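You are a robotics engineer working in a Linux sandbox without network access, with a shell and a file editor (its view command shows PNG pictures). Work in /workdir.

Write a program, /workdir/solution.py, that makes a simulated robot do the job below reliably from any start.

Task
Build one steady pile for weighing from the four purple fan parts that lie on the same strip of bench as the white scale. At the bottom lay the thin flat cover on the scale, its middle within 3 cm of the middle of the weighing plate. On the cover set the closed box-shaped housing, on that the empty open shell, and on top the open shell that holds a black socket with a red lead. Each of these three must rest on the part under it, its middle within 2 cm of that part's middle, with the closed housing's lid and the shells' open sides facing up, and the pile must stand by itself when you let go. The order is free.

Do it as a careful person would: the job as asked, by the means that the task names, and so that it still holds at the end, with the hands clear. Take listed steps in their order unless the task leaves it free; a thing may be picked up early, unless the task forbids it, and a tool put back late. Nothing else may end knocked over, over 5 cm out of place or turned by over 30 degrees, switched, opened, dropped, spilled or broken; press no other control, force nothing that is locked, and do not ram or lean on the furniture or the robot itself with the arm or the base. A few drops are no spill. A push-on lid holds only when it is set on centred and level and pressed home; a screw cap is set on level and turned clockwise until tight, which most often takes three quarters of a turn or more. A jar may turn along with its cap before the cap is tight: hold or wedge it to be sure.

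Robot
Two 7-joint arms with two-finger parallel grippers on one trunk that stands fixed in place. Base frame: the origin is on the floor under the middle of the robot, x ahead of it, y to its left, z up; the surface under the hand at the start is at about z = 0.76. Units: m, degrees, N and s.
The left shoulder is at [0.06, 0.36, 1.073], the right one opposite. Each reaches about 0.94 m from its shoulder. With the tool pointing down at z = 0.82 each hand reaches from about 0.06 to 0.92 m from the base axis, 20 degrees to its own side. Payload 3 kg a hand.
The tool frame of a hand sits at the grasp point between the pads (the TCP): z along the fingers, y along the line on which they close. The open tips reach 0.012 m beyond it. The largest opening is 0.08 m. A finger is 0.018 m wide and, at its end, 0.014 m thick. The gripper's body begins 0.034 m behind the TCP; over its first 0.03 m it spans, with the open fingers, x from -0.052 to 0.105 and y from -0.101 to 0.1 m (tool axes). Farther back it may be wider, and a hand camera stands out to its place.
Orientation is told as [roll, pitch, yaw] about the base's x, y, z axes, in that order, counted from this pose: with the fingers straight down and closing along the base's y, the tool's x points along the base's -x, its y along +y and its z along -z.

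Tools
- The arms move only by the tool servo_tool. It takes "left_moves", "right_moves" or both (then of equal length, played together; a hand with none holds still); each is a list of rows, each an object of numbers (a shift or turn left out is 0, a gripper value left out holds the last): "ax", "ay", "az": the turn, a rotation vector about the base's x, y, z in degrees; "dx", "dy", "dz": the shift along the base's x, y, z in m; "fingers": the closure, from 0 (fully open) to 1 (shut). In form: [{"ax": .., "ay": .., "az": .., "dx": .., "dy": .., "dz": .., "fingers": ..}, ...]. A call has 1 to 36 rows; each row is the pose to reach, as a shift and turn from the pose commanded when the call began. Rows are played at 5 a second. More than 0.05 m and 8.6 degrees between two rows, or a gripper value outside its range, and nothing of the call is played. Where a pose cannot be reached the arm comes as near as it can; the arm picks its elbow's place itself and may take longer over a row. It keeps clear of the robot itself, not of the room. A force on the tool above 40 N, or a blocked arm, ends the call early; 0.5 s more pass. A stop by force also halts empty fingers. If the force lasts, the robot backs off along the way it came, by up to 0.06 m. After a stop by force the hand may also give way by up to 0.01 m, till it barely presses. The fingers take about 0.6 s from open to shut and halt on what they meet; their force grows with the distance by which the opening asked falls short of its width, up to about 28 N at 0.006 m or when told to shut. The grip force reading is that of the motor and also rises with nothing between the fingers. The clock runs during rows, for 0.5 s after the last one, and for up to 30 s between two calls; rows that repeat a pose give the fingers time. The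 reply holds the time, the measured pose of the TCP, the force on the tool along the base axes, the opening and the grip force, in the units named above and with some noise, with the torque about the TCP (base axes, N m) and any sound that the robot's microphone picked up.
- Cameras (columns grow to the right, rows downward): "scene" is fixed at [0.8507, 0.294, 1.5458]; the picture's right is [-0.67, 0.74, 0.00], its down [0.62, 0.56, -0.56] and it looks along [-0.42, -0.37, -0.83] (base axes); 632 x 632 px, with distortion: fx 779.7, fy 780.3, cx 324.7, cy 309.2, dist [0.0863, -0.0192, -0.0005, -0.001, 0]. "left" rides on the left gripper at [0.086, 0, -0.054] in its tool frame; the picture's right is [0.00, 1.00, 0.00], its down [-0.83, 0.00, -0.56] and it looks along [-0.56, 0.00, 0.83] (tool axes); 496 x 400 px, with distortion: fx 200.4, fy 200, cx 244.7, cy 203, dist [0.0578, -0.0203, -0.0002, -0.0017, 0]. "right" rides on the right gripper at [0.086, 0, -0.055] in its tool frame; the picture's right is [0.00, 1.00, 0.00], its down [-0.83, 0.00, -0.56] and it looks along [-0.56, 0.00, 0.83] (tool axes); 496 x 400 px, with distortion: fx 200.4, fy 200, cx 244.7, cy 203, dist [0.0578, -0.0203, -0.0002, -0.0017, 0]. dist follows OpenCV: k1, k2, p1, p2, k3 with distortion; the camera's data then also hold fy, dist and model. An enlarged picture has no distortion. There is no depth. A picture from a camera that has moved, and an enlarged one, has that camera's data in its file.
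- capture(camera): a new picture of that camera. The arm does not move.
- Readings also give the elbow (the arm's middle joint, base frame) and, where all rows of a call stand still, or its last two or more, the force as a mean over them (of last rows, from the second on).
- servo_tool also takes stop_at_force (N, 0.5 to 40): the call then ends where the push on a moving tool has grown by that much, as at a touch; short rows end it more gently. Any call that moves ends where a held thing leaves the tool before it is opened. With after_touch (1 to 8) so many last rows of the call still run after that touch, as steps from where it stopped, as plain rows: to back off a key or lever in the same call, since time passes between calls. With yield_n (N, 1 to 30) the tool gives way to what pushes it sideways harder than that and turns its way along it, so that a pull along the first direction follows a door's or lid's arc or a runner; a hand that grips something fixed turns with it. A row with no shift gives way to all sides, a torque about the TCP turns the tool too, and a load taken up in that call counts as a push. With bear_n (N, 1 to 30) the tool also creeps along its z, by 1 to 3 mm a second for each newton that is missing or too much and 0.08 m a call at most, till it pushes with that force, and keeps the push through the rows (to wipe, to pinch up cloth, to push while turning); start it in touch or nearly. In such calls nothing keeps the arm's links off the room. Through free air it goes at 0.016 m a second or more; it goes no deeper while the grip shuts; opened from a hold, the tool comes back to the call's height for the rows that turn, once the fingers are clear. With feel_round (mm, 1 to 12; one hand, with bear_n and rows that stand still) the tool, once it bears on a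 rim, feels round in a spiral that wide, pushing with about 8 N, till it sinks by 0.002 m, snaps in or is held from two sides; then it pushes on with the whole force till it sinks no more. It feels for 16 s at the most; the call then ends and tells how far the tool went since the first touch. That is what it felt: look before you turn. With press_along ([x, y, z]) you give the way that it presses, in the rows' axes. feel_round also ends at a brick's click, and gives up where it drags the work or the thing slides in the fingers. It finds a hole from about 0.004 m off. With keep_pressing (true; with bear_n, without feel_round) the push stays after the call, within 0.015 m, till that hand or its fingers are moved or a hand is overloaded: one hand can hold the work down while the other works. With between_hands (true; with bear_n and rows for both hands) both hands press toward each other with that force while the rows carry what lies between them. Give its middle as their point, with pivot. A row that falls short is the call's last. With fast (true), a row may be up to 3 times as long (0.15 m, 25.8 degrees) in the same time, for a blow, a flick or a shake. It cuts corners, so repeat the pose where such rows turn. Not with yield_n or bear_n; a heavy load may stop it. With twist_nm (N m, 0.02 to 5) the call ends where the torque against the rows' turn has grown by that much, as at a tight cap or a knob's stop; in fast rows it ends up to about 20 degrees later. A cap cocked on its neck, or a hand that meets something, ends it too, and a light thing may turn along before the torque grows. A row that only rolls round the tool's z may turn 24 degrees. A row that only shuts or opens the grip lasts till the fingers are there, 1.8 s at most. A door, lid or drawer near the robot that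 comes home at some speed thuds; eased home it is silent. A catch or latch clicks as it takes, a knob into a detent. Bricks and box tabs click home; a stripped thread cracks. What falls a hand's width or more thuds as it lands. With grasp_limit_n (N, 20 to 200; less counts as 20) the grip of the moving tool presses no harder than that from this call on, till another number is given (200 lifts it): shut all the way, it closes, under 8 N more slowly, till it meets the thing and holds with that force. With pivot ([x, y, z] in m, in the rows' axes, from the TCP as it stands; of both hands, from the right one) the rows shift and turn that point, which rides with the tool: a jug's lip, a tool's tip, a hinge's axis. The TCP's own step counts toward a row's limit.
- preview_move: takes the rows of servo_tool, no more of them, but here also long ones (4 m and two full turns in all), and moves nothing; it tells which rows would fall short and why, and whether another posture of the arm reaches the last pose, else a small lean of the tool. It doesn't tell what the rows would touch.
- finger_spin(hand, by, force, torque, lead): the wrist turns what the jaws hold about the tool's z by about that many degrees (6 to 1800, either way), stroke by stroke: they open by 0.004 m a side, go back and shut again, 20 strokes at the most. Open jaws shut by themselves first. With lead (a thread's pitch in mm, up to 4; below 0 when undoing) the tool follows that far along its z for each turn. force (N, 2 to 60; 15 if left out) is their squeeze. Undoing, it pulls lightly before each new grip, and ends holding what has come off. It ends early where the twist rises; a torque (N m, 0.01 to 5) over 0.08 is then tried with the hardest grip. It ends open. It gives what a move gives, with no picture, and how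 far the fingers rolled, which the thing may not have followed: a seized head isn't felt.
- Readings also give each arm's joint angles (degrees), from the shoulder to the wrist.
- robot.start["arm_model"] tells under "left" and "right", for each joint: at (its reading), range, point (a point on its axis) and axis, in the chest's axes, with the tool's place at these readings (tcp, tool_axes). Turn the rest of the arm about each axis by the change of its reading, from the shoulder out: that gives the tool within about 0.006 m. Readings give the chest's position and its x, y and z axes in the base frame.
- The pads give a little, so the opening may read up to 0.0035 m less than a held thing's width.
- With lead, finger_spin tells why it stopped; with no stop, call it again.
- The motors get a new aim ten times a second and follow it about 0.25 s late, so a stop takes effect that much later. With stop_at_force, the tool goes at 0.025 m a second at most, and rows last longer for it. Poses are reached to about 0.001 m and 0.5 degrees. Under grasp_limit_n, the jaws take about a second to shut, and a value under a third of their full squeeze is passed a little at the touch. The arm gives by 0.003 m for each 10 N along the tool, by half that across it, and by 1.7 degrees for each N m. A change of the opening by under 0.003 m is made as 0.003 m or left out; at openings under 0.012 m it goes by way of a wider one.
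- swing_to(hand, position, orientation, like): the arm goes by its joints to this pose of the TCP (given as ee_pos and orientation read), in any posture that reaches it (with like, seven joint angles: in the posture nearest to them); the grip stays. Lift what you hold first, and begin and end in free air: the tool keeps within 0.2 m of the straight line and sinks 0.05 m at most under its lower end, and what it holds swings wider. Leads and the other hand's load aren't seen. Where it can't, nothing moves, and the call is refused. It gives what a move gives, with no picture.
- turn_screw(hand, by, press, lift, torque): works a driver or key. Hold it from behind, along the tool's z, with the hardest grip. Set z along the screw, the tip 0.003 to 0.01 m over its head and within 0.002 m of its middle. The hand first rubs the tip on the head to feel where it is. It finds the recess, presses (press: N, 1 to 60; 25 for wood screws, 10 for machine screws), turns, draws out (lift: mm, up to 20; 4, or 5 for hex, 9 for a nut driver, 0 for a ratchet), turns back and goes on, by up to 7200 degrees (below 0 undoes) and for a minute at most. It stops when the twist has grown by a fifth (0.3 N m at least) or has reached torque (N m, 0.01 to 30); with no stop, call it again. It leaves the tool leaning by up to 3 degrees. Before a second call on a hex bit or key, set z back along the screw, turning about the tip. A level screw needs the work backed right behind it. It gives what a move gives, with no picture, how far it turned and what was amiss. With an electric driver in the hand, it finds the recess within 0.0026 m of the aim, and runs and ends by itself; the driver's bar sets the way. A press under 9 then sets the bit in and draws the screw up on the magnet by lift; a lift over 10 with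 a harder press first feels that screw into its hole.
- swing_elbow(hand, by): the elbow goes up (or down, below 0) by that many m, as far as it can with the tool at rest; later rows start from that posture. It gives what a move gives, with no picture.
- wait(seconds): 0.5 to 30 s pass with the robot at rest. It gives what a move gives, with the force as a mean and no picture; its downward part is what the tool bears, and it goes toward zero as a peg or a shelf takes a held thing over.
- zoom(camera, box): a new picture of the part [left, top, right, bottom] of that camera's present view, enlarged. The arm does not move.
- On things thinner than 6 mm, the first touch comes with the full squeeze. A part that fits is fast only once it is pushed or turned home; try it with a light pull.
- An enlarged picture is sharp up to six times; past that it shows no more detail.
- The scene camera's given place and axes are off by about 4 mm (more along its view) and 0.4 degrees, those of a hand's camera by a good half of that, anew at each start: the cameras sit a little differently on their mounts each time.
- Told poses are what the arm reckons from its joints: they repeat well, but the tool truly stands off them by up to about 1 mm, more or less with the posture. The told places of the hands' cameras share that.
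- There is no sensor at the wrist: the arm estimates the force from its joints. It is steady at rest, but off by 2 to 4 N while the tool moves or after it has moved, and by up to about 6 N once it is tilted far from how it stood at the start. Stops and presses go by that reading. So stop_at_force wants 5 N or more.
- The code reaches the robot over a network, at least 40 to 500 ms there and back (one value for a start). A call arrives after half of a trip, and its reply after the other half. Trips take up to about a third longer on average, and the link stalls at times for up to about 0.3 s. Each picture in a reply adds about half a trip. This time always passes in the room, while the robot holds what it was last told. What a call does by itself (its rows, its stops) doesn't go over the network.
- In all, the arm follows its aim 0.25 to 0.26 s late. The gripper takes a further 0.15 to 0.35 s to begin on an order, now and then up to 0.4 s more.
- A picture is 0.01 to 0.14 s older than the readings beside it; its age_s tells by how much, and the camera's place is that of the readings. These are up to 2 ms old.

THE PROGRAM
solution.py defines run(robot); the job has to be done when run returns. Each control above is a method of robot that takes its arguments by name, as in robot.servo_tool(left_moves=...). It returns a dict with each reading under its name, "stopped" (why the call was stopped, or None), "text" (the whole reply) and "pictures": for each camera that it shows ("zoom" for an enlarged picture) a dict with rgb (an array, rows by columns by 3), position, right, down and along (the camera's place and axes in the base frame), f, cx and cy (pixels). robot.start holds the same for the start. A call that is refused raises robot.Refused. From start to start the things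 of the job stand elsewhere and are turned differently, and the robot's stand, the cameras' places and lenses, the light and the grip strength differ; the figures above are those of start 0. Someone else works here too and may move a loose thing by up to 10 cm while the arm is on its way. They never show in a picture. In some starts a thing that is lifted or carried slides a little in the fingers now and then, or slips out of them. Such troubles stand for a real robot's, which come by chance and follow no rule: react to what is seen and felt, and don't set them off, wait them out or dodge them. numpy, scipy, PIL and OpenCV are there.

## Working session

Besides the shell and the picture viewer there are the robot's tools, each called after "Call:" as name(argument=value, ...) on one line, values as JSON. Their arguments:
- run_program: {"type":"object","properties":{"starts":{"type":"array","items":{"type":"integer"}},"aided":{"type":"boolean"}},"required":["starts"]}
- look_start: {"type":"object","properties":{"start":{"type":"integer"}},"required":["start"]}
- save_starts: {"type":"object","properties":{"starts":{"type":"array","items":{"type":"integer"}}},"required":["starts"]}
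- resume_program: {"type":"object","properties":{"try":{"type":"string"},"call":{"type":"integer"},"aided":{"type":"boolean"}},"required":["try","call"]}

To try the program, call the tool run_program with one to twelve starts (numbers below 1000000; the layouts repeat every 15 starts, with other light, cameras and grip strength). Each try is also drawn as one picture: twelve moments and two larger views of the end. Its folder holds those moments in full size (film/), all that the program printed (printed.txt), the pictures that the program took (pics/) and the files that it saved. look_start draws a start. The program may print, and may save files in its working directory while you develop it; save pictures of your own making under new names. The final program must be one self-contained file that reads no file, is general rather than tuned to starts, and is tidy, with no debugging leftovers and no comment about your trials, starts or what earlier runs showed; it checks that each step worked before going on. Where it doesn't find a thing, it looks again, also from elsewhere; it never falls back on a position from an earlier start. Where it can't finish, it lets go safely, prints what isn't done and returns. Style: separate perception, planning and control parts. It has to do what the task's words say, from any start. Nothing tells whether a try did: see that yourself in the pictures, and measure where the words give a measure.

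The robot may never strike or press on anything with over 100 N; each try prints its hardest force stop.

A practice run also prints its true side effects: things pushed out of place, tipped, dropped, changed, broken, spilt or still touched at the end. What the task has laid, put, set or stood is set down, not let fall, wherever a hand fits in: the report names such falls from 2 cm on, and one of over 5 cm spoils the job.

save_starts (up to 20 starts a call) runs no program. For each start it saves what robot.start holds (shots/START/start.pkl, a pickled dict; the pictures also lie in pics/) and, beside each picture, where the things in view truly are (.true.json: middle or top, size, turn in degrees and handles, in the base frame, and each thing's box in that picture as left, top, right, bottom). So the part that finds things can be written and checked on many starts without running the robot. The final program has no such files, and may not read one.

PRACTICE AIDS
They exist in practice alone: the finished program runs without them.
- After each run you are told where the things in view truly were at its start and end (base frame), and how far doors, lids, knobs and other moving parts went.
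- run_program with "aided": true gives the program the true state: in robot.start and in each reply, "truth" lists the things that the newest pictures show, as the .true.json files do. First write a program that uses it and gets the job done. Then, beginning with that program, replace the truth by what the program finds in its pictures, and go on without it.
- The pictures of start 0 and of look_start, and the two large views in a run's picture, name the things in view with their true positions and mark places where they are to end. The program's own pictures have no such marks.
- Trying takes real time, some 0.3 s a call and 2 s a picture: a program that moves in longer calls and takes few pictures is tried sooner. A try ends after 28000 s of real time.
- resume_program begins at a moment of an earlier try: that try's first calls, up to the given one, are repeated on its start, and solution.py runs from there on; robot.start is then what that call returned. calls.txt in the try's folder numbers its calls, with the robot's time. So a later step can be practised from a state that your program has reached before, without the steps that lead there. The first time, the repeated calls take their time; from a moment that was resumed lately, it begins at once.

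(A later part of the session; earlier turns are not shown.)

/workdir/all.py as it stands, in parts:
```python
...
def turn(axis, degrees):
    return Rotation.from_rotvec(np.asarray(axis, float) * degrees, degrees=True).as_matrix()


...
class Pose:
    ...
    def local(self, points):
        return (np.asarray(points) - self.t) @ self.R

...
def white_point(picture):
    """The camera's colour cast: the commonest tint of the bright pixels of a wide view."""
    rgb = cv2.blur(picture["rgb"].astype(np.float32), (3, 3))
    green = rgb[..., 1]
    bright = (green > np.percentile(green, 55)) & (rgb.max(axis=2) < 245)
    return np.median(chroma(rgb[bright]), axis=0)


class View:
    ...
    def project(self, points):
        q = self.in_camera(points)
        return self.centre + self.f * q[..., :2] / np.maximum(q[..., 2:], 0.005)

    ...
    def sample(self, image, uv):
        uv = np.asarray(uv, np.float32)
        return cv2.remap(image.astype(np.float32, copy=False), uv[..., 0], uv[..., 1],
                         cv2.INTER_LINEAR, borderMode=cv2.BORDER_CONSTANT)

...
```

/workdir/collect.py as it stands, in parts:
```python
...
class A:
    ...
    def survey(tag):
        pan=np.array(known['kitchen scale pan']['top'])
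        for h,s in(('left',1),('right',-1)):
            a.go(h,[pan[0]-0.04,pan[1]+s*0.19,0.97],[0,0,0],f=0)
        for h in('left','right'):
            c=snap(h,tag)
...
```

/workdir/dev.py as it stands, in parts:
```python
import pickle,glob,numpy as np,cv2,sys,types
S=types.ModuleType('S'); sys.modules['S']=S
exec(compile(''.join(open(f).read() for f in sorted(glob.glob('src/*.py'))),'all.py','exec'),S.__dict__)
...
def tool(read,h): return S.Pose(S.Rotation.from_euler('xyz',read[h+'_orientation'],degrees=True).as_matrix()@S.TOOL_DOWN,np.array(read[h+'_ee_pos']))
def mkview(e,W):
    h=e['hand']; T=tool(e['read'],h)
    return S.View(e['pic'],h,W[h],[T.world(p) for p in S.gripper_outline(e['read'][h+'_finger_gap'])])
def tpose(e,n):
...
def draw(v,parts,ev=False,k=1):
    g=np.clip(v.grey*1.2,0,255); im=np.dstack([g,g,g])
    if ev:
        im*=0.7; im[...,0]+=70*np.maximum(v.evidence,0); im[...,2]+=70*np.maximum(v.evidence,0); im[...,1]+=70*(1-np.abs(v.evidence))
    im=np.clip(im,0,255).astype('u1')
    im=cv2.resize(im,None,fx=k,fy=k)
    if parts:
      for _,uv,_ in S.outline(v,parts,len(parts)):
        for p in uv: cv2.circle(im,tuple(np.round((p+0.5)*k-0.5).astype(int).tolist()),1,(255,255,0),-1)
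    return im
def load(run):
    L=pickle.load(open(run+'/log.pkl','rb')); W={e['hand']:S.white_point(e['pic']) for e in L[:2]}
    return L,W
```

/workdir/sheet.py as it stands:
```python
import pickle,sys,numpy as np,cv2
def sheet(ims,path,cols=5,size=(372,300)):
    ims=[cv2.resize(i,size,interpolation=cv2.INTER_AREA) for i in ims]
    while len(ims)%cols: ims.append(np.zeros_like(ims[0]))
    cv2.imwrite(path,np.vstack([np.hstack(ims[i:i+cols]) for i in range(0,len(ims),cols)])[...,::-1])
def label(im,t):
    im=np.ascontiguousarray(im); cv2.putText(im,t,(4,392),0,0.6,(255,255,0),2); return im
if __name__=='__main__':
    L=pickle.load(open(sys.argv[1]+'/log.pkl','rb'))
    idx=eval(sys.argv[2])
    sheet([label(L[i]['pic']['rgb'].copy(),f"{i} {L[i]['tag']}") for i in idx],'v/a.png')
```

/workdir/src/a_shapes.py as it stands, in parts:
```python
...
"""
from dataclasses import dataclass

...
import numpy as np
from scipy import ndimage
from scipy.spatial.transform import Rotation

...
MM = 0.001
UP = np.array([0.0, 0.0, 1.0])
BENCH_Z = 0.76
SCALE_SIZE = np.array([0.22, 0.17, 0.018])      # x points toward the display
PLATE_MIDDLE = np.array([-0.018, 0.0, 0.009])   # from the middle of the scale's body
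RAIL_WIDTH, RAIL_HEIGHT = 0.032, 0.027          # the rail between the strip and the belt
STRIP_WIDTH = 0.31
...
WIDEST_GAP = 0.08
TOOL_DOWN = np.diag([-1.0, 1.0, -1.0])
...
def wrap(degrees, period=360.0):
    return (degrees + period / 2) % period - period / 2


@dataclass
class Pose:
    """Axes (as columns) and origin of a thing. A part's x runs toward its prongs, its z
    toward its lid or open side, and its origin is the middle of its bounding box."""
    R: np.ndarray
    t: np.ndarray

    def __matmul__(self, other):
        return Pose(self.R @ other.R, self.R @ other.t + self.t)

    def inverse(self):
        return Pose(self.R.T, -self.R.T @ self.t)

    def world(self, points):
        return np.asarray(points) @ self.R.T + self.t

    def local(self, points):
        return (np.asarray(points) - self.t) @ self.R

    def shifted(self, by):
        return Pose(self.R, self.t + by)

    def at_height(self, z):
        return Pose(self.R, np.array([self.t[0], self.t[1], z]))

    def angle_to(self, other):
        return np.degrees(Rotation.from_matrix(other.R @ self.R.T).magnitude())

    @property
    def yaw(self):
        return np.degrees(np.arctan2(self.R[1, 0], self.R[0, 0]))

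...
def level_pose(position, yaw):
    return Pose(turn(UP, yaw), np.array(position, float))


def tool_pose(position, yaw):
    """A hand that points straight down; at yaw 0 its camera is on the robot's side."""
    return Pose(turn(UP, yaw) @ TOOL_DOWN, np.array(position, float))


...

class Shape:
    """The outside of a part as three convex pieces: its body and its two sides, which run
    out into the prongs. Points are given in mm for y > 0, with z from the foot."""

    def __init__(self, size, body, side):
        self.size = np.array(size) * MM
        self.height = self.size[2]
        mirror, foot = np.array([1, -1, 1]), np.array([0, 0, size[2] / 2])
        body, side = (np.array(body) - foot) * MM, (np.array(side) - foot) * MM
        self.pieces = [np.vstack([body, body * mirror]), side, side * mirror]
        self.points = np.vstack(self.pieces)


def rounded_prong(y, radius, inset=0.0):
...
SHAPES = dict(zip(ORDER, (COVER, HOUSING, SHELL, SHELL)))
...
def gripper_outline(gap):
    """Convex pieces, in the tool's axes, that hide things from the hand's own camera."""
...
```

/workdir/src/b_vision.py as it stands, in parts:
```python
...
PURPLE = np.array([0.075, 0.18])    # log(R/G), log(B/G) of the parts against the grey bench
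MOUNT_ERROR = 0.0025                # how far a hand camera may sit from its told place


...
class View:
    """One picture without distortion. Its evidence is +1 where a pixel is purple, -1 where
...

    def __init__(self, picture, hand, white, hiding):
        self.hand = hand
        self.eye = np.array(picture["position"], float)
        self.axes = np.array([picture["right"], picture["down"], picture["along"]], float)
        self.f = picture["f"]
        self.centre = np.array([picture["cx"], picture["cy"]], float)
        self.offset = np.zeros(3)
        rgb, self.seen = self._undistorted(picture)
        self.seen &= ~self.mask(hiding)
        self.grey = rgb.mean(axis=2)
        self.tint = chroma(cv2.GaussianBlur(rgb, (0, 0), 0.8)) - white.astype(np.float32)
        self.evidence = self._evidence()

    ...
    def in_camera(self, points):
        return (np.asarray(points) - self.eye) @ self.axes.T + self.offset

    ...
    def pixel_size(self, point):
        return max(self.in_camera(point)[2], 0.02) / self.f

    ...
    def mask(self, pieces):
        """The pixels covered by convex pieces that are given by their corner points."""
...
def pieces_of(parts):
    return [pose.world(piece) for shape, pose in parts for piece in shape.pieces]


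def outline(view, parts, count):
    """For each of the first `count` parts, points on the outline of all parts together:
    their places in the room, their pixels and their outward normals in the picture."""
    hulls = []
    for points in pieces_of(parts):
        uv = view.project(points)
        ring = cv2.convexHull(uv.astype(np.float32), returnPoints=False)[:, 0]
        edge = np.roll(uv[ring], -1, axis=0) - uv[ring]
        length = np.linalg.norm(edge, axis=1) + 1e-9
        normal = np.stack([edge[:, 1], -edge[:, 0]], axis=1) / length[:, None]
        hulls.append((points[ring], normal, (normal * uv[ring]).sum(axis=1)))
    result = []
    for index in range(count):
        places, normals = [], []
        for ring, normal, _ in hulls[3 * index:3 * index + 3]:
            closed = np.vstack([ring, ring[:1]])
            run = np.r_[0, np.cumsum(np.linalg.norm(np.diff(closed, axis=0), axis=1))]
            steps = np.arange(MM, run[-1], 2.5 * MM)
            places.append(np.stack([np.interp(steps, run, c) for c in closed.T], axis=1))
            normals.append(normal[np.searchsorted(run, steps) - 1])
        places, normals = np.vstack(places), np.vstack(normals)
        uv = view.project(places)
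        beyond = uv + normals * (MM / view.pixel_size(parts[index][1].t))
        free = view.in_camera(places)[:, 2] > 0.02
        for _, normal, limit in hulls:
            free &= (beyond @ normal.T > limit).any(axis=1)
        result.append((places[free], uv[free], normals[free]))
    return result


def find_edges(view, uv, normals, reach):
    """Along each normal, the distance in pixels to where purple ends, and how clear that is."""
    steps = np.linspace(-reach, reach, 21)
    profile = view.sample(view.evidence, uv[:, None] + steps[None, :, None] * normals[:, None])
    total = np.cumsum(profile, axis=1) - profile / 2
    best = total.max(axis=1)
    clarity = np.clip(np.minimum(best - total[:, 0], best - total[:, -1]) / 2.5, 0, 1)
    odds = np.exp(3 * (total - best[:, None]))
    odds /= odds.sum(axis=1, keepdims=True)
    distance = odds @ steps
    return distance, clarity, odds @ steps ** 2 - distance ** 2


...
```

View /workdir/v/a.png

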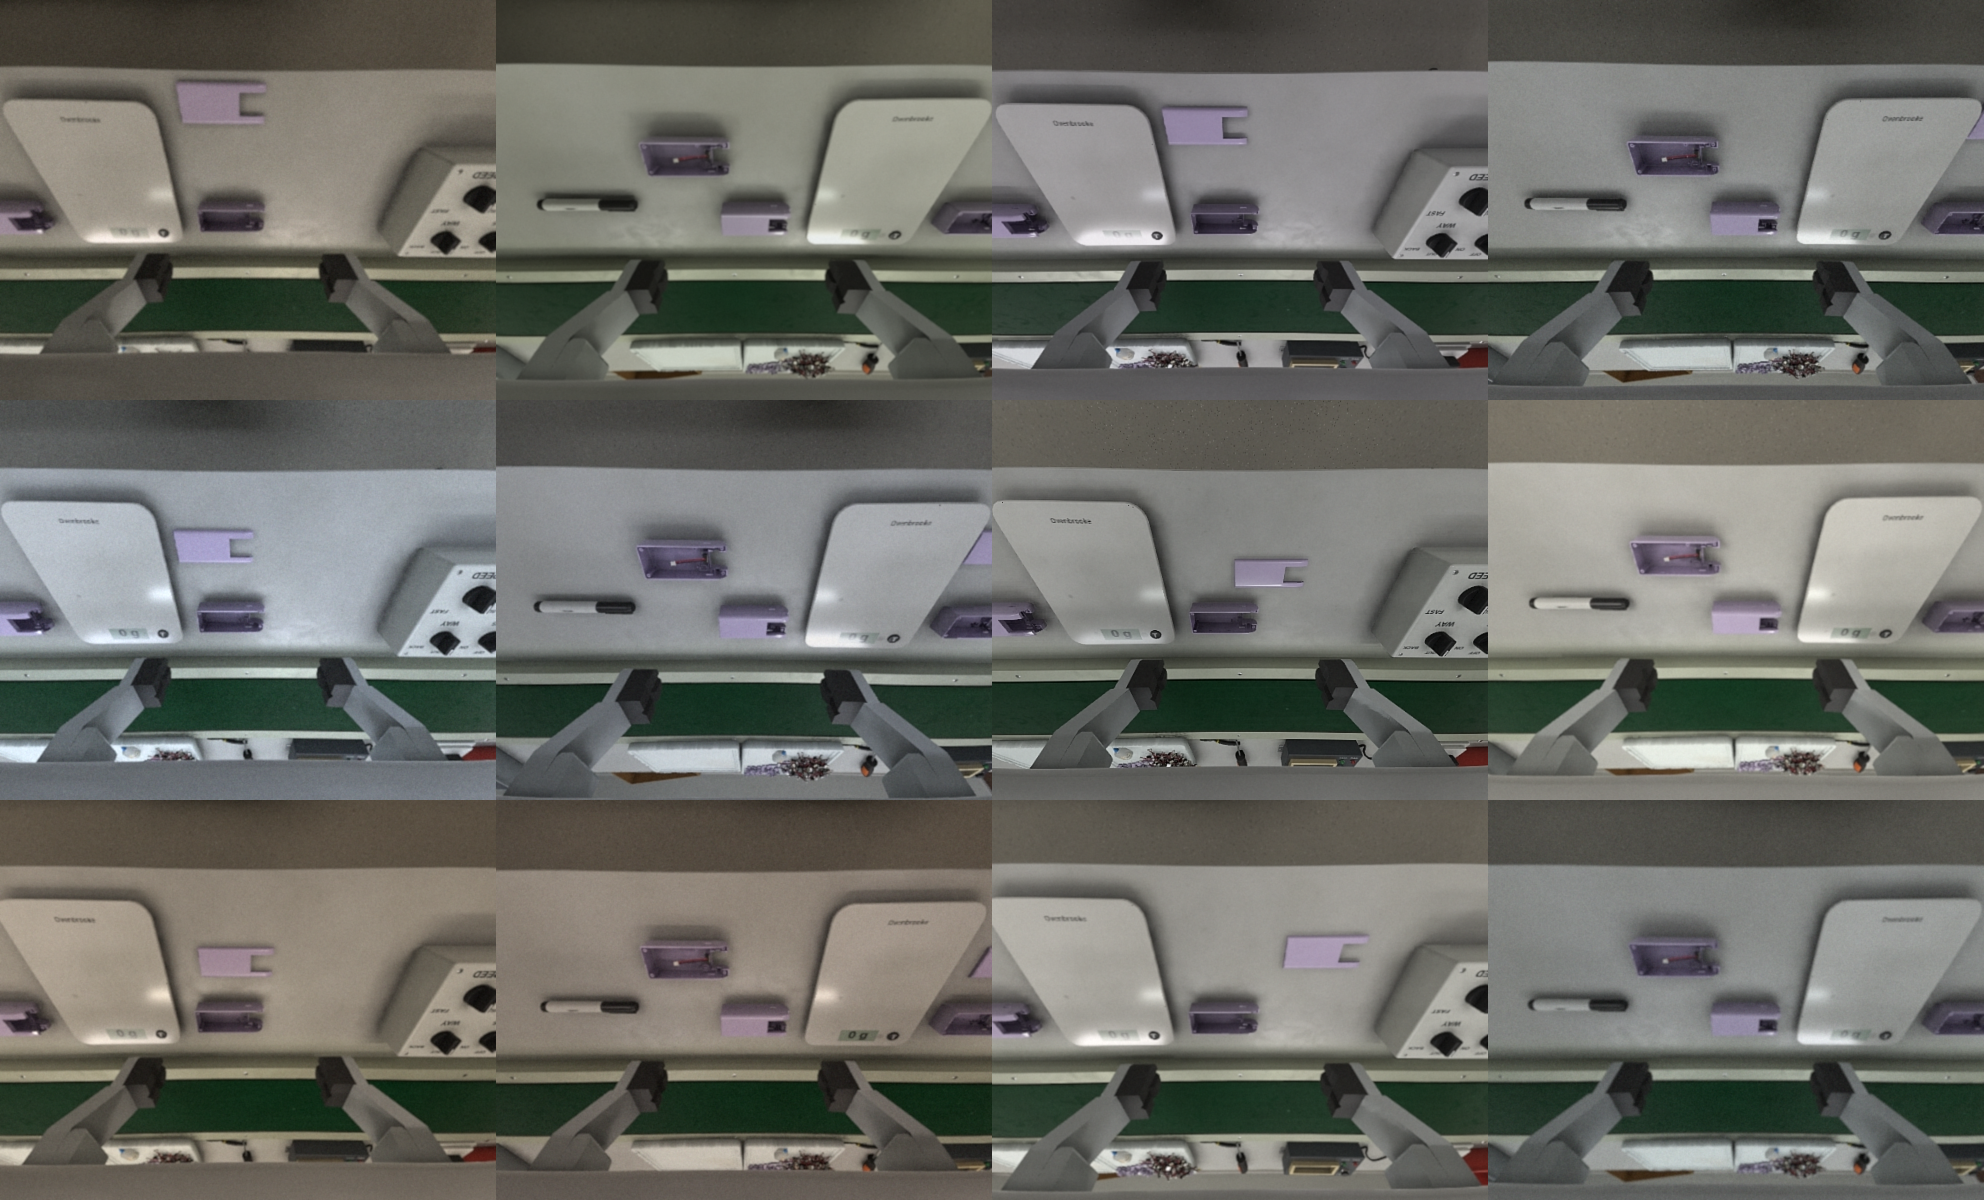

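View /workdir/v/b.png

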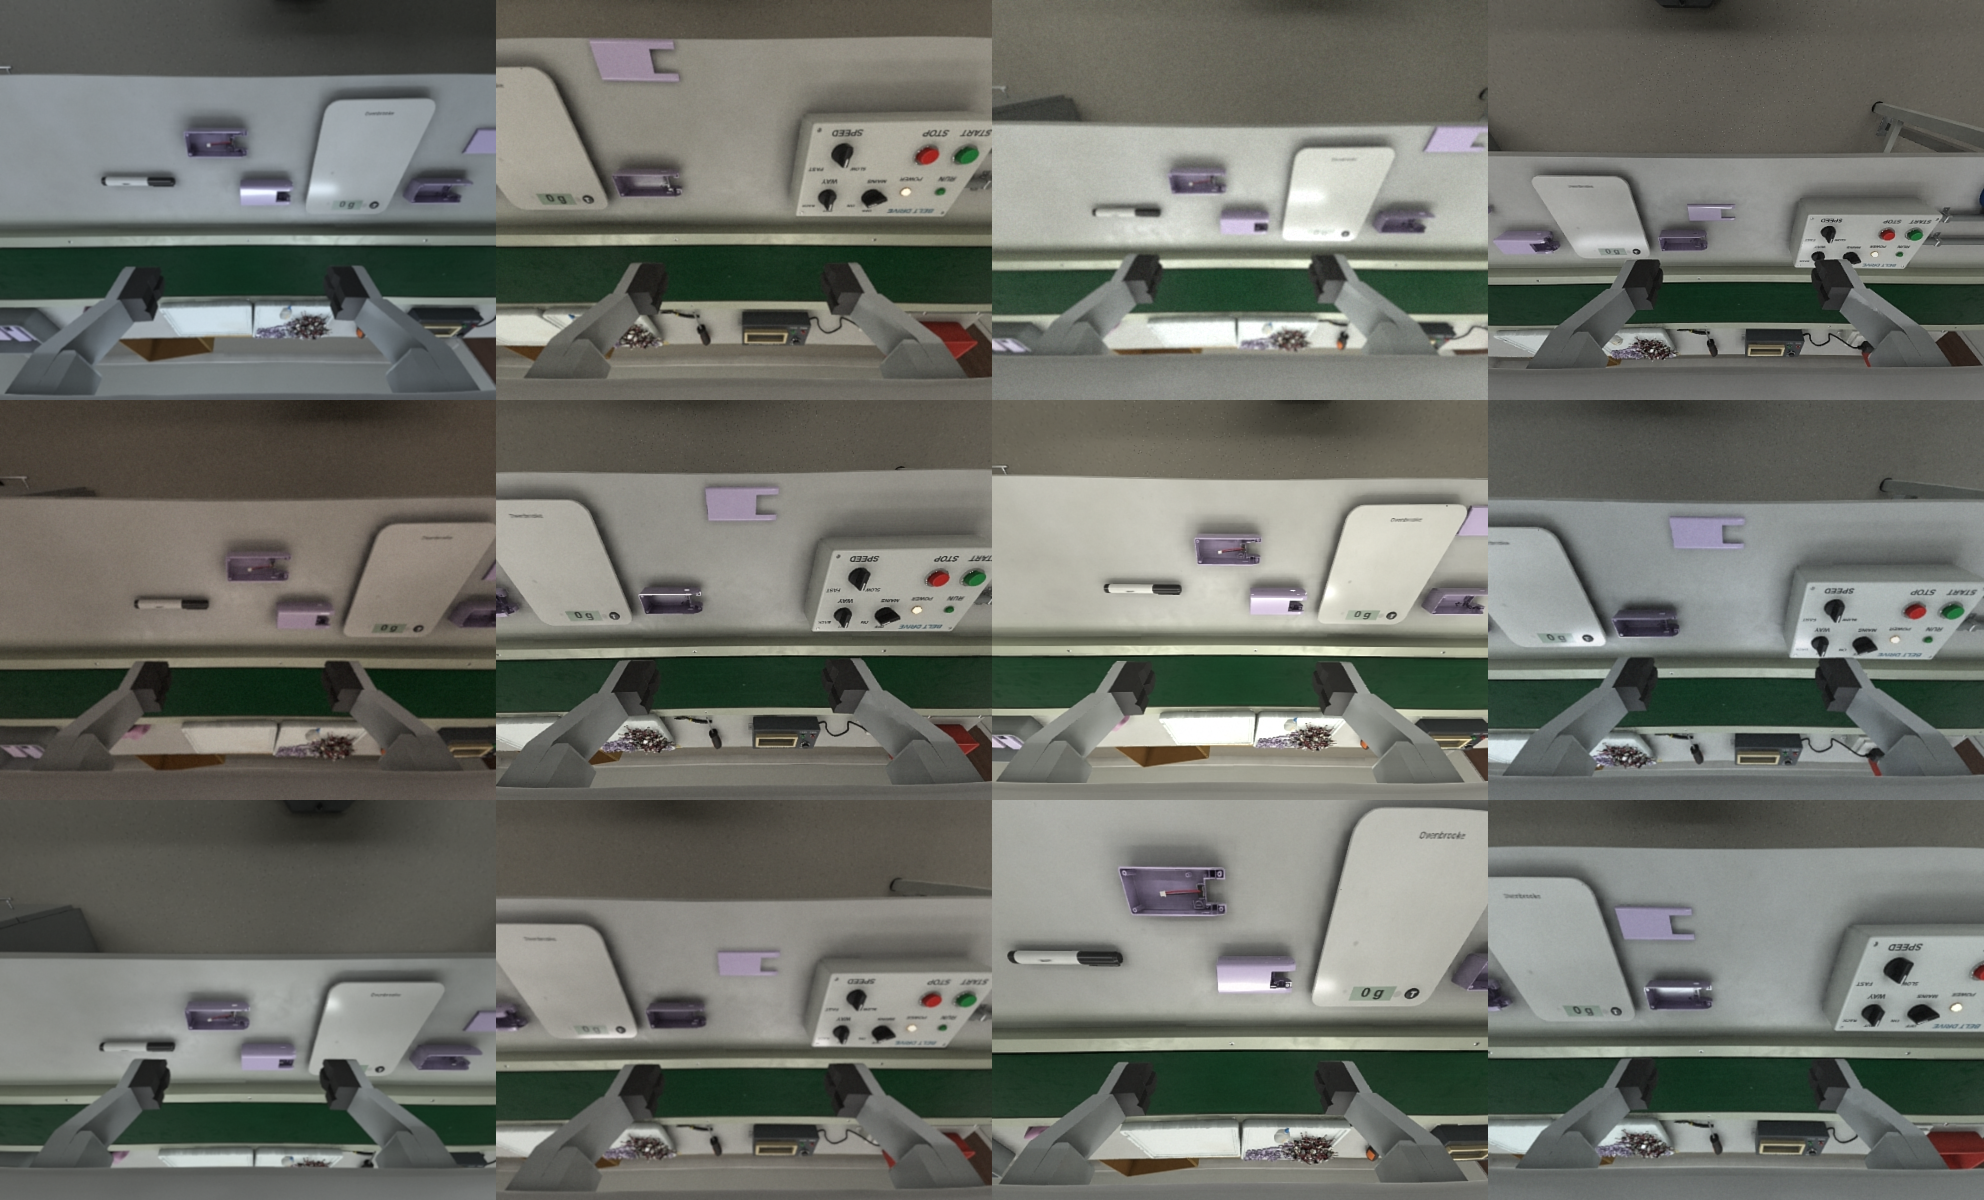

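```bash
cd /workdir; cat > src/c_bench.py <<'E'


CELL = 0.0025
GRID = np.stack(np.meshgrid(np.arange(0.25, 1.0, CELL), np.arange(-0.8, 0.8, CELL),
                            indexing="ij"), axis=-1)


def from_above(view, image, z):
    """A picture's values laid onto the level grid at height z; 0 where it shows nothing."""
    points = np.dstack([GRID, np.full(GRID.shape[:2], z)])
    return view.sample(image, view.project(points))


def best_rectangle(image, length, width, step):
    """The rectangle of this size that holds the highest sum: that sum, its middle, its yaw."""
    reach = int(np.hypot(length, width) / 2 / CELL) + 2
    x, y = np.mgrid[-reach:reach + 1, -reach:reach + 1] * CELL
    best = (-np.inf, None, None)
    for yaw in np.arange(-90, 90, step):
        cos, sin = np.cos(np.radians(yaw)), np.sin(np.radians(yaw))
        inside = np.minimum(length / 2 - abs(x * cos + y * sin), width / 2 - abs(y * cos - x * sin))
        kernel = np.clip(inside / CELL + 0.5, 0, 1).astype(np.float32)
        sums = cv2.filter2D(image.astype(np.float32), -1, kernel, borderType=cv2.BORDER_CONSTANT)
        cell = np.unravel_index(sums.argmax(), sums.shape)
        if sums[cell] > best[0]:
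            best = (sums[cell], GRID[cell], yaw)
    return best


def find_scale(views):
    """The scale is a bright rectangle in its own shadow; the black button marks its front."""
    top = BENCH_Z + SCALE_SIZE[2]
    slopes, counts = np.zeros((2, *GRID.shape[:2])), np.zeros(GRID.shape[:2])
    for view in views:
        shade = cv2.GaussianBlur(np.log(from_above(view, view.grey, top) + 10), (0, 0), 0.8)
        seen = ndimage.minimum_filter(from_above(view, view.seen, top), 7) > 0.99
        slope = np.array(np.gradient(shade))
        slopes += slope / (np.linalg.norm(slope, axis=0) + 0.03) * seen
        counts += seen
    slopes /= np.maximum(counts, 1)
    inflow = -np.gradient(slopes[0], axis=0) - np.gradient(slopes[1], axis=1)
    total, middle, yaw = best_rectangle(inflow, *SCALE_SIZE[:2], step=2.5)
    strength = total * CELL / (2 * SCALE_SIZE[:2].sum())
    poses = [level_pose([*middle, top - SCALE_SIZE[2] / 2], wrap(yaw + end)) for end in (0, 180)]
    darkness = [max(button_darkness(view, pose) for view in views) for pose in poses]
    if DEBUG: print('   scale', round(strength,2), np.round(darkness,2).tolist())
    if strength < 0.3 or max(darkness) < 0.2:
        return None
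    return poses[int(np.argmax(darkness))]


def button_darkness(view, scale):
    x, y = np.mgrid[-20:21, -20:21] * MM
    uv = view.project(scale.world(np.dstack([x, y, 0 * x]) + SCALE_BUTTON))
    grey, seen = view.sample(view.grey, uv), view.sample(view.seen, uv) > 0.99
    button, around = np.hypot(x, y) < 10 * MM, np.hypot(x, y) > 14 * MM
    if not seen.all():
        return 0.0
    return 1 - np.percentile(grey[button], 25) / np.median(grey[around])


def find_rail(views):
    """The foot of the rail that bounds the strip, found from the near edge of the green belt.
    Its x points from the strip toward the belt."""
    edge = []
    for view in views:
        green = from_above(view, (view.tint.max(axis=2) < -0.25) & view.seen, BENCH_Z + RAIL_HEIGHT)
        seen = from_above(view, view.seen, BENCH_Z + RAIL_HEIGHT) > 0.99
        belt = ndimage.binary_opening(green > 0.5, np.ones((9, 5)))
        first, columns = belt.argmax(axis=0), np.arange(belt.shape[1])
        good = belt.any(axis=0) & seen[np.maximum(first - 5, 0), columns]
        edge.append(GRID[first[good], columns[good]])
    edge = np.vstack(edge)
    if len(edge) < 60:
        return None
    slope, x = stats.siegelslopes(edge[:, 0], edge[:, 1])
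    return level_pose([x - RAIL_WIDTH, 0, BENCH_Z], -np.degrees(np.arctan(slope)))
E
sed -i 's/^from scipy import ndimage/from scipy import ndimage, stats/; s/^RAIL_WIDTH, RAIL_HEIGHT/SCALE_BUTTON = np.array([0.087, 0.055, 0.01])\nRAIL_WIDTH, RAIL_HEIGHT/' src/a_shapes.py
sed -i "s/^S=types.ModuleType('S'); sys.modules\['S'\]=S/S=types.ModuleType('S'); sys.modules['S']=S; S.DEBUG=False/" dev.py
cat >> dev.py <<'E'
def startviews(n):
    s=pickle.load(open(f'shots/{n}/start.pkl','rb'))
    return [mkview(dict(hand=h,read=s,pic=s['pictures'][h]),{h:S.white_point(s['pictures'][h])}) for h in('left','right')],s
def starttruth(n):
    import json; T={}
    for f in glob.glob(f'shots/{n}/pics/*.true.json'):
        j=json.load(open(f)); j=j if isinstance(j,list) else j['things']
        for t in j:
            if t['name']=='fan cover' and t['centre'][2]>0.78: continue
            T[t['name']]=t
    return T
E
cat > t3.py <<'E'
from dev import *
import time,io,contextlib
S.DEBUG=True
def show(tag,vs,T):
    b=io.StringIO(); t0=time.time()
    with contextlib.redirect_stdout(b): sc=S.find_scale(vs)
    r=S.find_rail(vs); c=np.array(T['kitchen scale']['centre'])
    print(tag,b.getvalue().strip(),None if sc is None else ((sc.t-c)[:2]*1000,round(sc.yaw,1)),None if r is None else (round((r.t[0]-c[0])*1000),round(r.yaw,1)),f'{time.time()-t0:.1f}s')
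for n in range(0,35,2):
    vs,s=startviews(n); show(f"{n} {np.round(s['left_ee_pos'],2).tolist()}",vs,starttruth(n))
for run in sorted(glob.glob('runs/007_*')):
    L,W=load(run)
    show(run[-7:],[mkview(e,W) for e in L[-2:]],L[-1]['truth'])
E
python t3.py
```

```text
0 [0.5, 0.2, 1.08] scale 0.65 [0.5400000214576721, 0.009999999776482582] (array([-2.5, -2.5]), np.float64(0.0)) (168, np.float64(0.4)) 3.6s
2 [0.64, 0.21, 1.03] scale 0.59 [0.15, 0.0] None (166, np.float64(0.0)) 3.4s
4 [0.55, 0.21, 1.0] scale 0.72 [0.5400000214576721, 0.009999999776482582] (array([ 2.5, -0. ]), np.float64(0.0)) (171, np.float64(0.0)) 3.5s
6 [0.58, 0.19, 1.0] scale 0.68 [0.5699999928474426, 0.009999999776482582] (array([ 0., -0.]), np.float64(0.0)) (166, np.float64(0.0)) 3.4s
8 [0.49, 0.23, 0.99] scale 0.65 [0.0, 0.01] None (171, np.float64(-0.3)) 3.2s
10 [0.57, 0.27, 0.97] scale 0.59 [0.0, 0.0] None (171, np.float64(0.0)) 3.5s
12 [0.55, 0.33, 1.07] scale 0.71 [0.5, 0.009999999776482582] (array([-2.5,  2.5]), np.float64(0.0)) (167, np.float64(0.3)) 3.5s
14 [0.52, 0.25, 1.07] scale 0.67 [0.19, 0.0] None (171, np.float64(0.0)) 3.3s
16 [0.6, 0.24, 1.06] scale 0.67 [0.5199999809265137, 0.009999999776482582] (array([-2.5, -0. ]), np.float64(0.0)) (166, np.float64(0.5)) 3.3s
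18 [0.68, 0.15, 1.03] scale 0.68 [0.550000011920929, 0.009999999776482582] (array([ 5., -0.]), np.float64(0.0)) (171, np.float64(0.0)) 3.4s
20 [0.52, 0.26, 1.05] scale 0.7 [0.5899999737739563, 0.009999999776482582] (array([-2.5,  2.5]), np.float64(0.0)) (166, np.float64(0.0)) 3.8sTraceback (most recent call last):
  File "/workdir/t3.py", line 10, in <module>
    vs,s=startviews(n); show(f"{n} {np.round(s['left_ee_pos'],2).tolist()}",vs,starttruth(n))
                        ~~~~^^^^^^^^^^^^^^^^^^^^^^^^^^^^^^^^^^^^^^^^^^^^^^^^^^^^^^^^^^^^^^^^^
  File "/workdir/t3.py", line 7, in show
    r=S.find_rail(vs); c=np.array(T['kitchen scale']['centre'])
                                  ~^^^^^^^^^^^^^^^^^
KeyError: 'kitchen scale'
```

```bash
cd /workdir; python - <<'E'
import re
s=open('src/c_bench.py').read()
a=s.index('def best_rectangle'); b=s.index('def find_scale')
s=s[:a]+'''def best_rectangle(image, length, width, step):
    """The rectangle of this size that holds the highest sum: that sum, its middle, its yaw."""
    side = int(np.hypot(*image.shape))
    box = (round(width / CELL / 2) * 2 + 1, round(length / CELL / 2) * 2 + 1)
    best = (-np.inf, None, None)
    for yaw in np.arange(-90, 90, step):
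        spin = turn(UP, -yaw)[:2, :2]
        warp = np.c_[spin, np.array(image.shape[::-1]) / 2 - spin @ [side / 2, side / 2]]
        turned = cv2.warpAffine(image.astype(np.float32), warp, (side, side),
                                flags=cv2.INTER_LINEAR | cv2.WARP_INVERSE_MAP)
        _, total, _, pixel = cv2.minMaxLoc(cv2.boxFilter(turned, -1, box, normalize=False))
        if total > best[0]:
            best = (total, GRID[0, 0] + (warp @ [*pixel, 1])[::-1] * CELL, yaw)
    return best


'''+s[b:]
open('src/c_bench.py','w').write(s)
s=open('t3.py').read()
s=s.replace("c=np.array(T['kitchen scale']['centre'])","c=np.array(T['kitchen scale pan']['top'])+[0.018,0,0]").replace("range(0,35,2)","range(20,35,2)").replace("((sc.t-c)[:2]*1000,round(sc.yaw,1))","f'{(sc.t-c)[:2]*1000} {sc.yaw:.1f}'").replace("(round((r.t[0]-c[0])*1000),round(r.yaw,1))","f'{(r.t[0]-c[0])*1000:.0f} {r.yaw:.1f}'")
s+='''
im=np.zeros(S.GRID.shape[:2]); P=S.level_pose([0.6,0.1,0],30); q=P.local(np.dstack([S.GRID,im])); im=((abs(q[...,0])<.05)&(abs(q[...,1])<.022))*2.-1
print(S.best_rectangle(im,.1,.044,5))
'''
open('t3.py','w').write(s)
E
sed -i "s/np.round(darkness,2).tolist()/[round(float(d),2) for d in darkness]/" src/c_bench.py; python t3.py
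```

```text
20 [0.52, 0.26, 1.05] scale 0.7 [0.14, 0.0] None 166 0.0 0.8s
22 [0.55, 0.34, 0.97] scale 0.68 [0.6, 0.01] [-2.5  0. ] 0.0 164 0.5 0.5s
24 [0.6, 0.33, 0.98] scale 0.63 [0.09, 0.0] None 168 0.0 0.5s
26 [0.6, 0.15, 0.99] scale 0.62 [0.59, 0.01] [2.5 2.5] 0.0 171 0.0 0.4s
28 [0.48, 0.19, 1.01] scale 0.6 [0.4, 0.01] [ 2.5 -0. ] 0.0 163 0.0 0.5s
30 [0.56, 0.28, 1.01] scale 0.55 [0.66, 0.0] [5. 0.] 0.0 174 -0.3 0.4s
32 [0.63, 0.23, 1.0] scale 0.7 [0.45, 0.01] [5.  2.5] 0.0 176 0.0 0.5s
34 [0.58, 0.22, 1.03] scale 0.66 [0.51, 0.0] [ 2.5 -2.5] 0.0 168 0.0 0.5s
start13 scale 0.55 [0.38, 0.02] [2.5 2.5] 0.0 168 0.0 0.6s
start21 scale 0.5 [0.51, 0.01] [5.  2.5] 0.0 171 0.0 0.5s
start26 scale 0.53 [0.43, 0.02] [5.  2.5] 0.0 173 0.0 0.6s
_start3 scale 0.5 [0.61, 0.01] [-0.  0.] 0.0 166 0.0 0.7s
_start4 scale 0.63 [0.62, 0.01] [ 2.5 -0. ] 0.0 166 0.3 1.1s
_start9 scale 0.59 [0.54, 0.02] [0. 0.] 0.0 171 0.0 0.8s
(632.1015625, array([0.6, 0.1]), np.int64(30))
```

```bash
cd /workdir; python - <<'E'
s=open('src/a_shapes.py').read()
s=s.replace('''def tool_pose(position, yaw):
    """A hand that points straight down; at yaw 0 its camera is on the robot's side."""
    return Pose(turn(UP, yaw) @ TOOL_DOWN, np.array(position, float))
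''','''def tool_pose(position, yaw, pitch=0.0):
    """A hand whose fingers close along a level line. At yaw 0 its camera is on the robot's
    side; at pitch 0 it points straight down, and at pitch 90 straight ahead."""
    return Pose(turn(UP, yaw) @ turn((0, 1, 0), -pitch) @ TOOL_DOWN, np.array(position, float))


def tool_angles(tool):
    """The yaw and the pitch that tool_pose takes."""
    return np.degrees([np.arctan2(-tool.R[0, 1], tool.R[1, 1]),
                       np.arctan2(-tool.R[2, 0], -tool.R[2, 2])])
''')
s=s.replace('''class Shape:''','''def lattice(low, high, spacing=0.005):
    """Points that fill a box."""
    axes = [np.linspace(a, b, int(np.ceil((b - a) / spacing)) + 1) for a, b in zip(low, high)]
    return np.stack(np.meshgrid(*axes), axis=-1).reshape(-1, 3)


class Shape:''')
s=s.replace('''        self.points = np.vstack(self.pieces)
''','''        self.points = np.vstack(self.pieces)
        self.filling = lattice(-self.size / 2, self.size / 2)
''')
s=s.replace("from dataclasses import dataclass","from dataclasses import dataclass, field, replace")
s+='''@dataclass
class Scene:
    """What is known of the bench: the scale, the rail, and the parts by name."""
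    scale: Pose
    rail: Pose
    parts: dict = field(default_factory=dict)

    @property
    def plate(self):
        return self.scale.world(PLATE_MIDDLE)

    def solids(self, without=None):
        return [(SHAPES[name], pose) for name, pose in self.parts.items() if name != without]

    def on_strip(self, points, margin=0.0):
        across = -self.rail.local(points)[..., 0]
        return (across > margin) & (across < STRIP_WIDTH - margin)

    def ground_z(self, point):
        on_scale = (np.abs(self.scale.local(point)[:2]) < SCALE_SIZE[:2] / 2).all()
        return self.plate[2] if on_scale else BENCH_Z

    def lies_on(self, upper, lower):
        """Whether one part is partly above another."""
        top, bottom = (self.parts[name].world(SHAPES[name].filling) for name in (upper, lower))
        distance, nearest = cKDTree(bottom[:, :2]).query(top[:, :2])
        over = distance < 0.003
        return over.mean() > 0.05 and top[over, 2].mean() > bottom[nearest[over], 2].mean() + 0.01


'''
s=s.replace("from scipy.spatial.transform","from scipy.spatial import cKDTree\nfrom scipy.spatial.transform")
open('src/a_shapes.py','w').write(s)

s=open('src/b_vision.py').read()
s=s.replace("MOUNT_ERROR = 0.0025                # how far a hand camera may sit from its told place\n","")
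s=s.replace("    def __init__(self, picture, hand, white, hiding):\n        self.hand = hand\n","    def __init__(self, picture, white, hiding):\n")
s=s.replace("        self.offset = np.zeros(3)\n","").replace(" @ self.axes.T + self.offset"," @ self.axes.T")
a=s.index('@dataclass\nclass Guess')
s=s[:a]+'''# How far a fit may move a part: shifts (m) along, and turns (degrees) about, three axes.
RESTING = (0.03, 0.03, 0.0005, 0.2, 0.2, 30)
TUMBLED = (0.03, 0.03, 0.02, 30, 30, 30)
IN_HAND = (0.015, 0.003, 0.015, 0.5, 10, 3)


def fit(views, shape, start, others, spread, axes=np.eye(3), reach=0.015):
    """Move a part from its start pose until its outline lies on the purple edges."""
    axes = np.kron(np.eye(2), axes)
    prior = axes @ np.diag(np.r_[spread[:3], np.radians(spread[3:])] ** -2.0) @ axes.T
    pose = start
    for stage in np.maximum(reach * 0.8 ** np.arange(12), 0.004):
        matrix = prior + np.diag(np.repeat([stage, 20 * stage], 3) ** -2.0)
        back = Rotation.from_matrix(start.R @ pose.R.T).as_rotvec()
        pull = prior @ np.r_[start.t - pose.t, back]
        for view in views:
            places, uv, normals = outline(view, (shape, pose), others)
            if len(uv) == 0:
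                continue
            pixel = view.pixel_size(pose.t)
            span = max(stage / pixel, 3.0)
            distance, clarity, blur = find_edges(view, uv, normals, span)
            weight = 0.15 * clarity / (0.3 + (0.4 * MM / pixel) ** 2 + blur)
            weight /= 1 + (2.5 * distance / span) ** 2
            slant = -(normals * (uv - view.centre)).sum(axis=1) / view.f
            shift = np.c_[normals, slant] @ view.axes * view.f / view.in_camera(places)[:, 2:]
            rows = np.c_[shift, np.cross(places - pose.t, shift)]
            matrix += rows.T @ (rows * weight[:, None])
            pull += rows.T @ (weight * distance)
        step = np.linalg.solve(matrix, pull)
        pose = Pose(Rotation.from_rotvec(step[3:]).as_matrix() @ pose.R, pose.t + step[:3])
    return pose


def agreement(views, part, others):
    """The share of a part's visible outline that lies on a purple edge."""
    hits = visible = 0
    for view in views:
        _, uv, normals = outline(view, part, others)
        if len(uv) == 0:
            continue
        margin = max(4 * MM / view.pixel_size(part[1].t), 2.0) * normals
        inner, outer = view.sample(view.evidence, np.stack([uv - margin, uv + margin]))
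        good = (inner > 0) & (outer < 0)
        hits += good.sum()
        visible += (good | (inner < -0.3) | (outer > 0.3)).sum()
    return hits / max(visible, 8)


def explained_area(views, part, others):
    """The purple that only this part accounts for, less what it claims wrongly (m2 a view)."""
    areas = [view.evidence[view.mask(pieces_of([part])) & ~view.mask(pieces_of(others))].sum()
             * view.pixel_size(part[1].t) ** 2 for view in views]
    return float(np.mean(areas))
'''
a=s.index('def outline'); b=s.index('def find_edges')
s=s[:a]+'''def outline(view, part, others):
    """Points on the outline of a part where no other part lies before or behind it: their
    places in the room, their pixels and their outward normals in the picture."""
    hulls = []
    for points in pieces_of([part, *others]):
        uv = view.project(points)
        ring = cv2.convexHull(uv.astype(np.float32), returnPoints=False)[:, 0]
        edge = np.roll(uv[ring], -1, axis=0) - uv[ring]
        length = np.linalg.norm(edge, axis=1) + 1e-9
        normal = np.stack([edge[:, 1], -edge[:, 0]], axis=1) / length[:, None]
        hulls.append((points[ring], normal, (normal * uv[ring]).sum(axis=1)))
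    places, normals = [], []
    for ring, normal, _ in hulls[:len(part[0].pieces)]:
        closed = np.vstack([ring, ring[:1]])
        run = np.r_[0, np.cumsum(np.linalg.norm(np.diff(closed, axis=0), axis=1))]
        steps = np.arange(MM, run[-1], 2.5 * MM)
        places.append(np.stack([np.interp(steps, run, c) for c in closed.T], axis=1))
        normals.append(normal[np.searchsorted(run, steps) - 1])
    places, normals = np.vstack(places), np.vstack(normals)
    uv = view.project(places)
    beyond = uv + normals * (MM / view.pixel_size(part[1].t))
    free = view.in_camera(places)[:, 2] > 0.02
    for _, normal, limit in hulls:
        free &= (beyond @ normal.T > limit).any(axis=1)
    return places[free], uv[free], normals[free]


'''+s[b:]
open('src/b_vision.py','w').write(s)
s=open('src/c_bench.py').read()
s=s.replace("strength < 0.3 or max(darkness) < 0.2","strength < 0.38 or max(darkness) < 0.07")
open('src/c_bench.py','w').write(s)
s=open('dev.py').read()
s=s.replace("S.View(e['pic'],h,W[h]","S.View(e['pic'],W[h]").replace("      for _,uv,_ in S.outline(v,parts,len(parts)):","      for _,uv,_ in [S.outline(v,p,[q for q in parts if q is not p]) for p in parts]:")
open('dev.py','w').write(s)
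E
cat > src/e_hands.py <<'E'


# ======================================================================================
# Control: moving the hands, and the steps of the job
# ======================================================================================

class Setback(Exception):
    """A step did not go as planned. The next round starts from a new survey."""


class Hands:
    """The two arms and their cameras, moved from pose to pose."""

    def __init__(self, robot):
        self.robot = robot
        self.state = robot.start
        self.white = {hand: white_point(robot.start["pictures"][hand]) for hand in SIDE}

    def pose(self, hand):
        angles = self.state[f"{hand}_orientation"]
        return Pose(Rotation.from_euler("xyz", angles, degrees=True).as_matrix() @ TOOL_DOWN,
                    np.array(self.state[f"{hand}_ee_pos"], float))

    def gap(self, hand):
        return self.state[f"{hand}_finger_gap"]

    def look(self, hand, at=None):
        """A view from a hand: all of it, or enlarged around a place."""
        if at is None:
            picture = self.robot.capture(camera=hand)["pictures"][hand]
        else:
            box = zoom_box(self.robot.start, hand, self.pose(hand), at)
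            picture = self.robot.zoom(camera=hand, box=box)["pictures"]["zoom"]
        hiding = [self.pose(hand).world(piece) for piece in gripper_outline(self.gap(hand))]
        return View(picture, self.white[hand], hiding)

    def _row(self, hand, goal):
        now = self.pose(hand)
        values = np.r_[goal.t - now.t, Rotation.from_matrix(goal.R @ now.R.T).as_rotvec(degrees=True)]
        return dict(zip(("dx", "dy", "dz", "ax", "ay", "az"), values.tolist()))

    def try_move(self, goals, stride=0.04, **options):
        """Move hands in straight lines, never turning through yaw 180. Returns why the move
        was stopped, or None."""
        ends = {hand: np.array([np.r_[pose.t, tool_angles(pose)] for pose in (self.pose(hand), goal)])
                for hand, goal in goals.items()}
        count = 1 + int(max(max(np.linalg.norm(b[:3] - a[:3]) / stride,
                                np.linalg.norm(b[3:] - a[3:]) / 7.5) for a, b in ends.values()))
        shares = np.r_[np.linspace(0, 1, count + 1)[1:], 1]
        for batch in np.array_split(shares, 1 + count // 22):
            moves = {f"{hand}_moves": [self._row(hand, tool_pose(way[:3], *way[3:]))
                                       for way in a + np.outer(batch, b - a)]
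                     for hand, (a, b) in ends.items()}
            self.state = self.robot.servo_tool(**moves, **options)
            if self.state["stopped"]:
                return self.state["stopped"]
        return None

    def move(self, goals, stride=0.04):
        stopped = self.try_move(goals, stride)
        if stopped:
            raise Setback(f"a move was stopped: {stopped}")
        for hand, goal in goals.items():
            now = self.pose(hand)
            if np.linalg.norm(now.t - goal.t) > 0.006 or now.angle_to(goal) > 4:
                raise Setback(f"the {hand} hand could not reach {np.round(goal.t, 3)}")

    def rise(self, hand, z):
        if self.pose(hand).t[2] < z - 0.002:
            self.move({hand: self.pose(hand).at_height(z)}, stride=0.025)

    def lower(self, hand, z):
        """Go down to this height, or till the hand or its load touches. A stop counts as a
        touch only if a second try gets no deeper. Returns whether it touched."""
        last = np.inf
        for _ in range(5):
            stopped = self.try_move({hand: self.pose(hand).at_height(z)}, 0.004, stop_at_force=5)
            now = self.pose(hand).t[2]
            if not stopped:
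                return False
            if "left the tool" in stopped:
                raise Setback("the part slipped out of the fingers")
            if last - now < 0.0015:
                break
            last = now
        return True

    def set_gap(self, hand, gap):
        rows = [{"fingers": float(np.clip(1 - gap / WIDEST_GAP, 0, 1))}] * 2
        self.state = self.robot.servo_tool(**{f"{hand}_moves": rows})
E
python - <<'E'
import pickle,numpy as np
s=pickle.load(open('/workdir/shots/3/start.pkl','rb')); p=s['pictures']['left']
print({k:(v if k!='rgb' else v.shape) for k,v in p.items()})
L=pickle.load(open('/workdir/runs/007_start3/log.pkl','rb'))
e=[e for e in L if 'zoom' in e['tag']][0]; print({k:(v if k!='rgb' else v.shape) for k,v in e['pic'].items()})
E
cat runs/007_start4/calls.txt | sed -n 1,14p | cut -c1-220
```

```text
{'position': array([0.4021, 0.183 , 1.1092]), 'right': array([-1.e-04,  1.e+00, -7.e-04]), 'down': array([8.267e-01, 5.000e-04, 5.626e-01]), 'along': array([ 5.626e-01, -6.000e-04, -8.267e-01]), 'f': 200.4, 'cx': 244.7, 'cy': 203.0, 'fy': 200.0, 'dist': array([ 0.0578, -0.0203, -0.0002, -0.0017,  0.    ]), 'model': 'radial', 'age_s': 0.027, 'rgb': (400, 496, 3)}
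{'position': array([0.7345, 0.1505, 0.9545]), 'right': array([ 1.    ,  0.0084, -0.0026]), 'down': array([ 0.0084, -0.8263,  0.5632]), 'along': array([ 0.0026, -0.5632, -0.8263]), 'f': 663.8, 'cx': 246.5, 'cy': 317.8, 'age_s': 0.021, 'rgb': (394, 496, 3)}
1 1.6 s servo_tool
2 3.2 s servo_tool
3 3.5 s capture
4 4.1 s capture
5 7.8 s servo_tool
6 8.1 s capture
7 14.4 s servo_tool
8 14.8 s capture
9 16.8 s servo_tool
10 18.5 s servo_tool
11 18.8 s capture
12 21.3 s servo_tool
13 23.6 s servo_tool
14 26.0 s servo_tool
```

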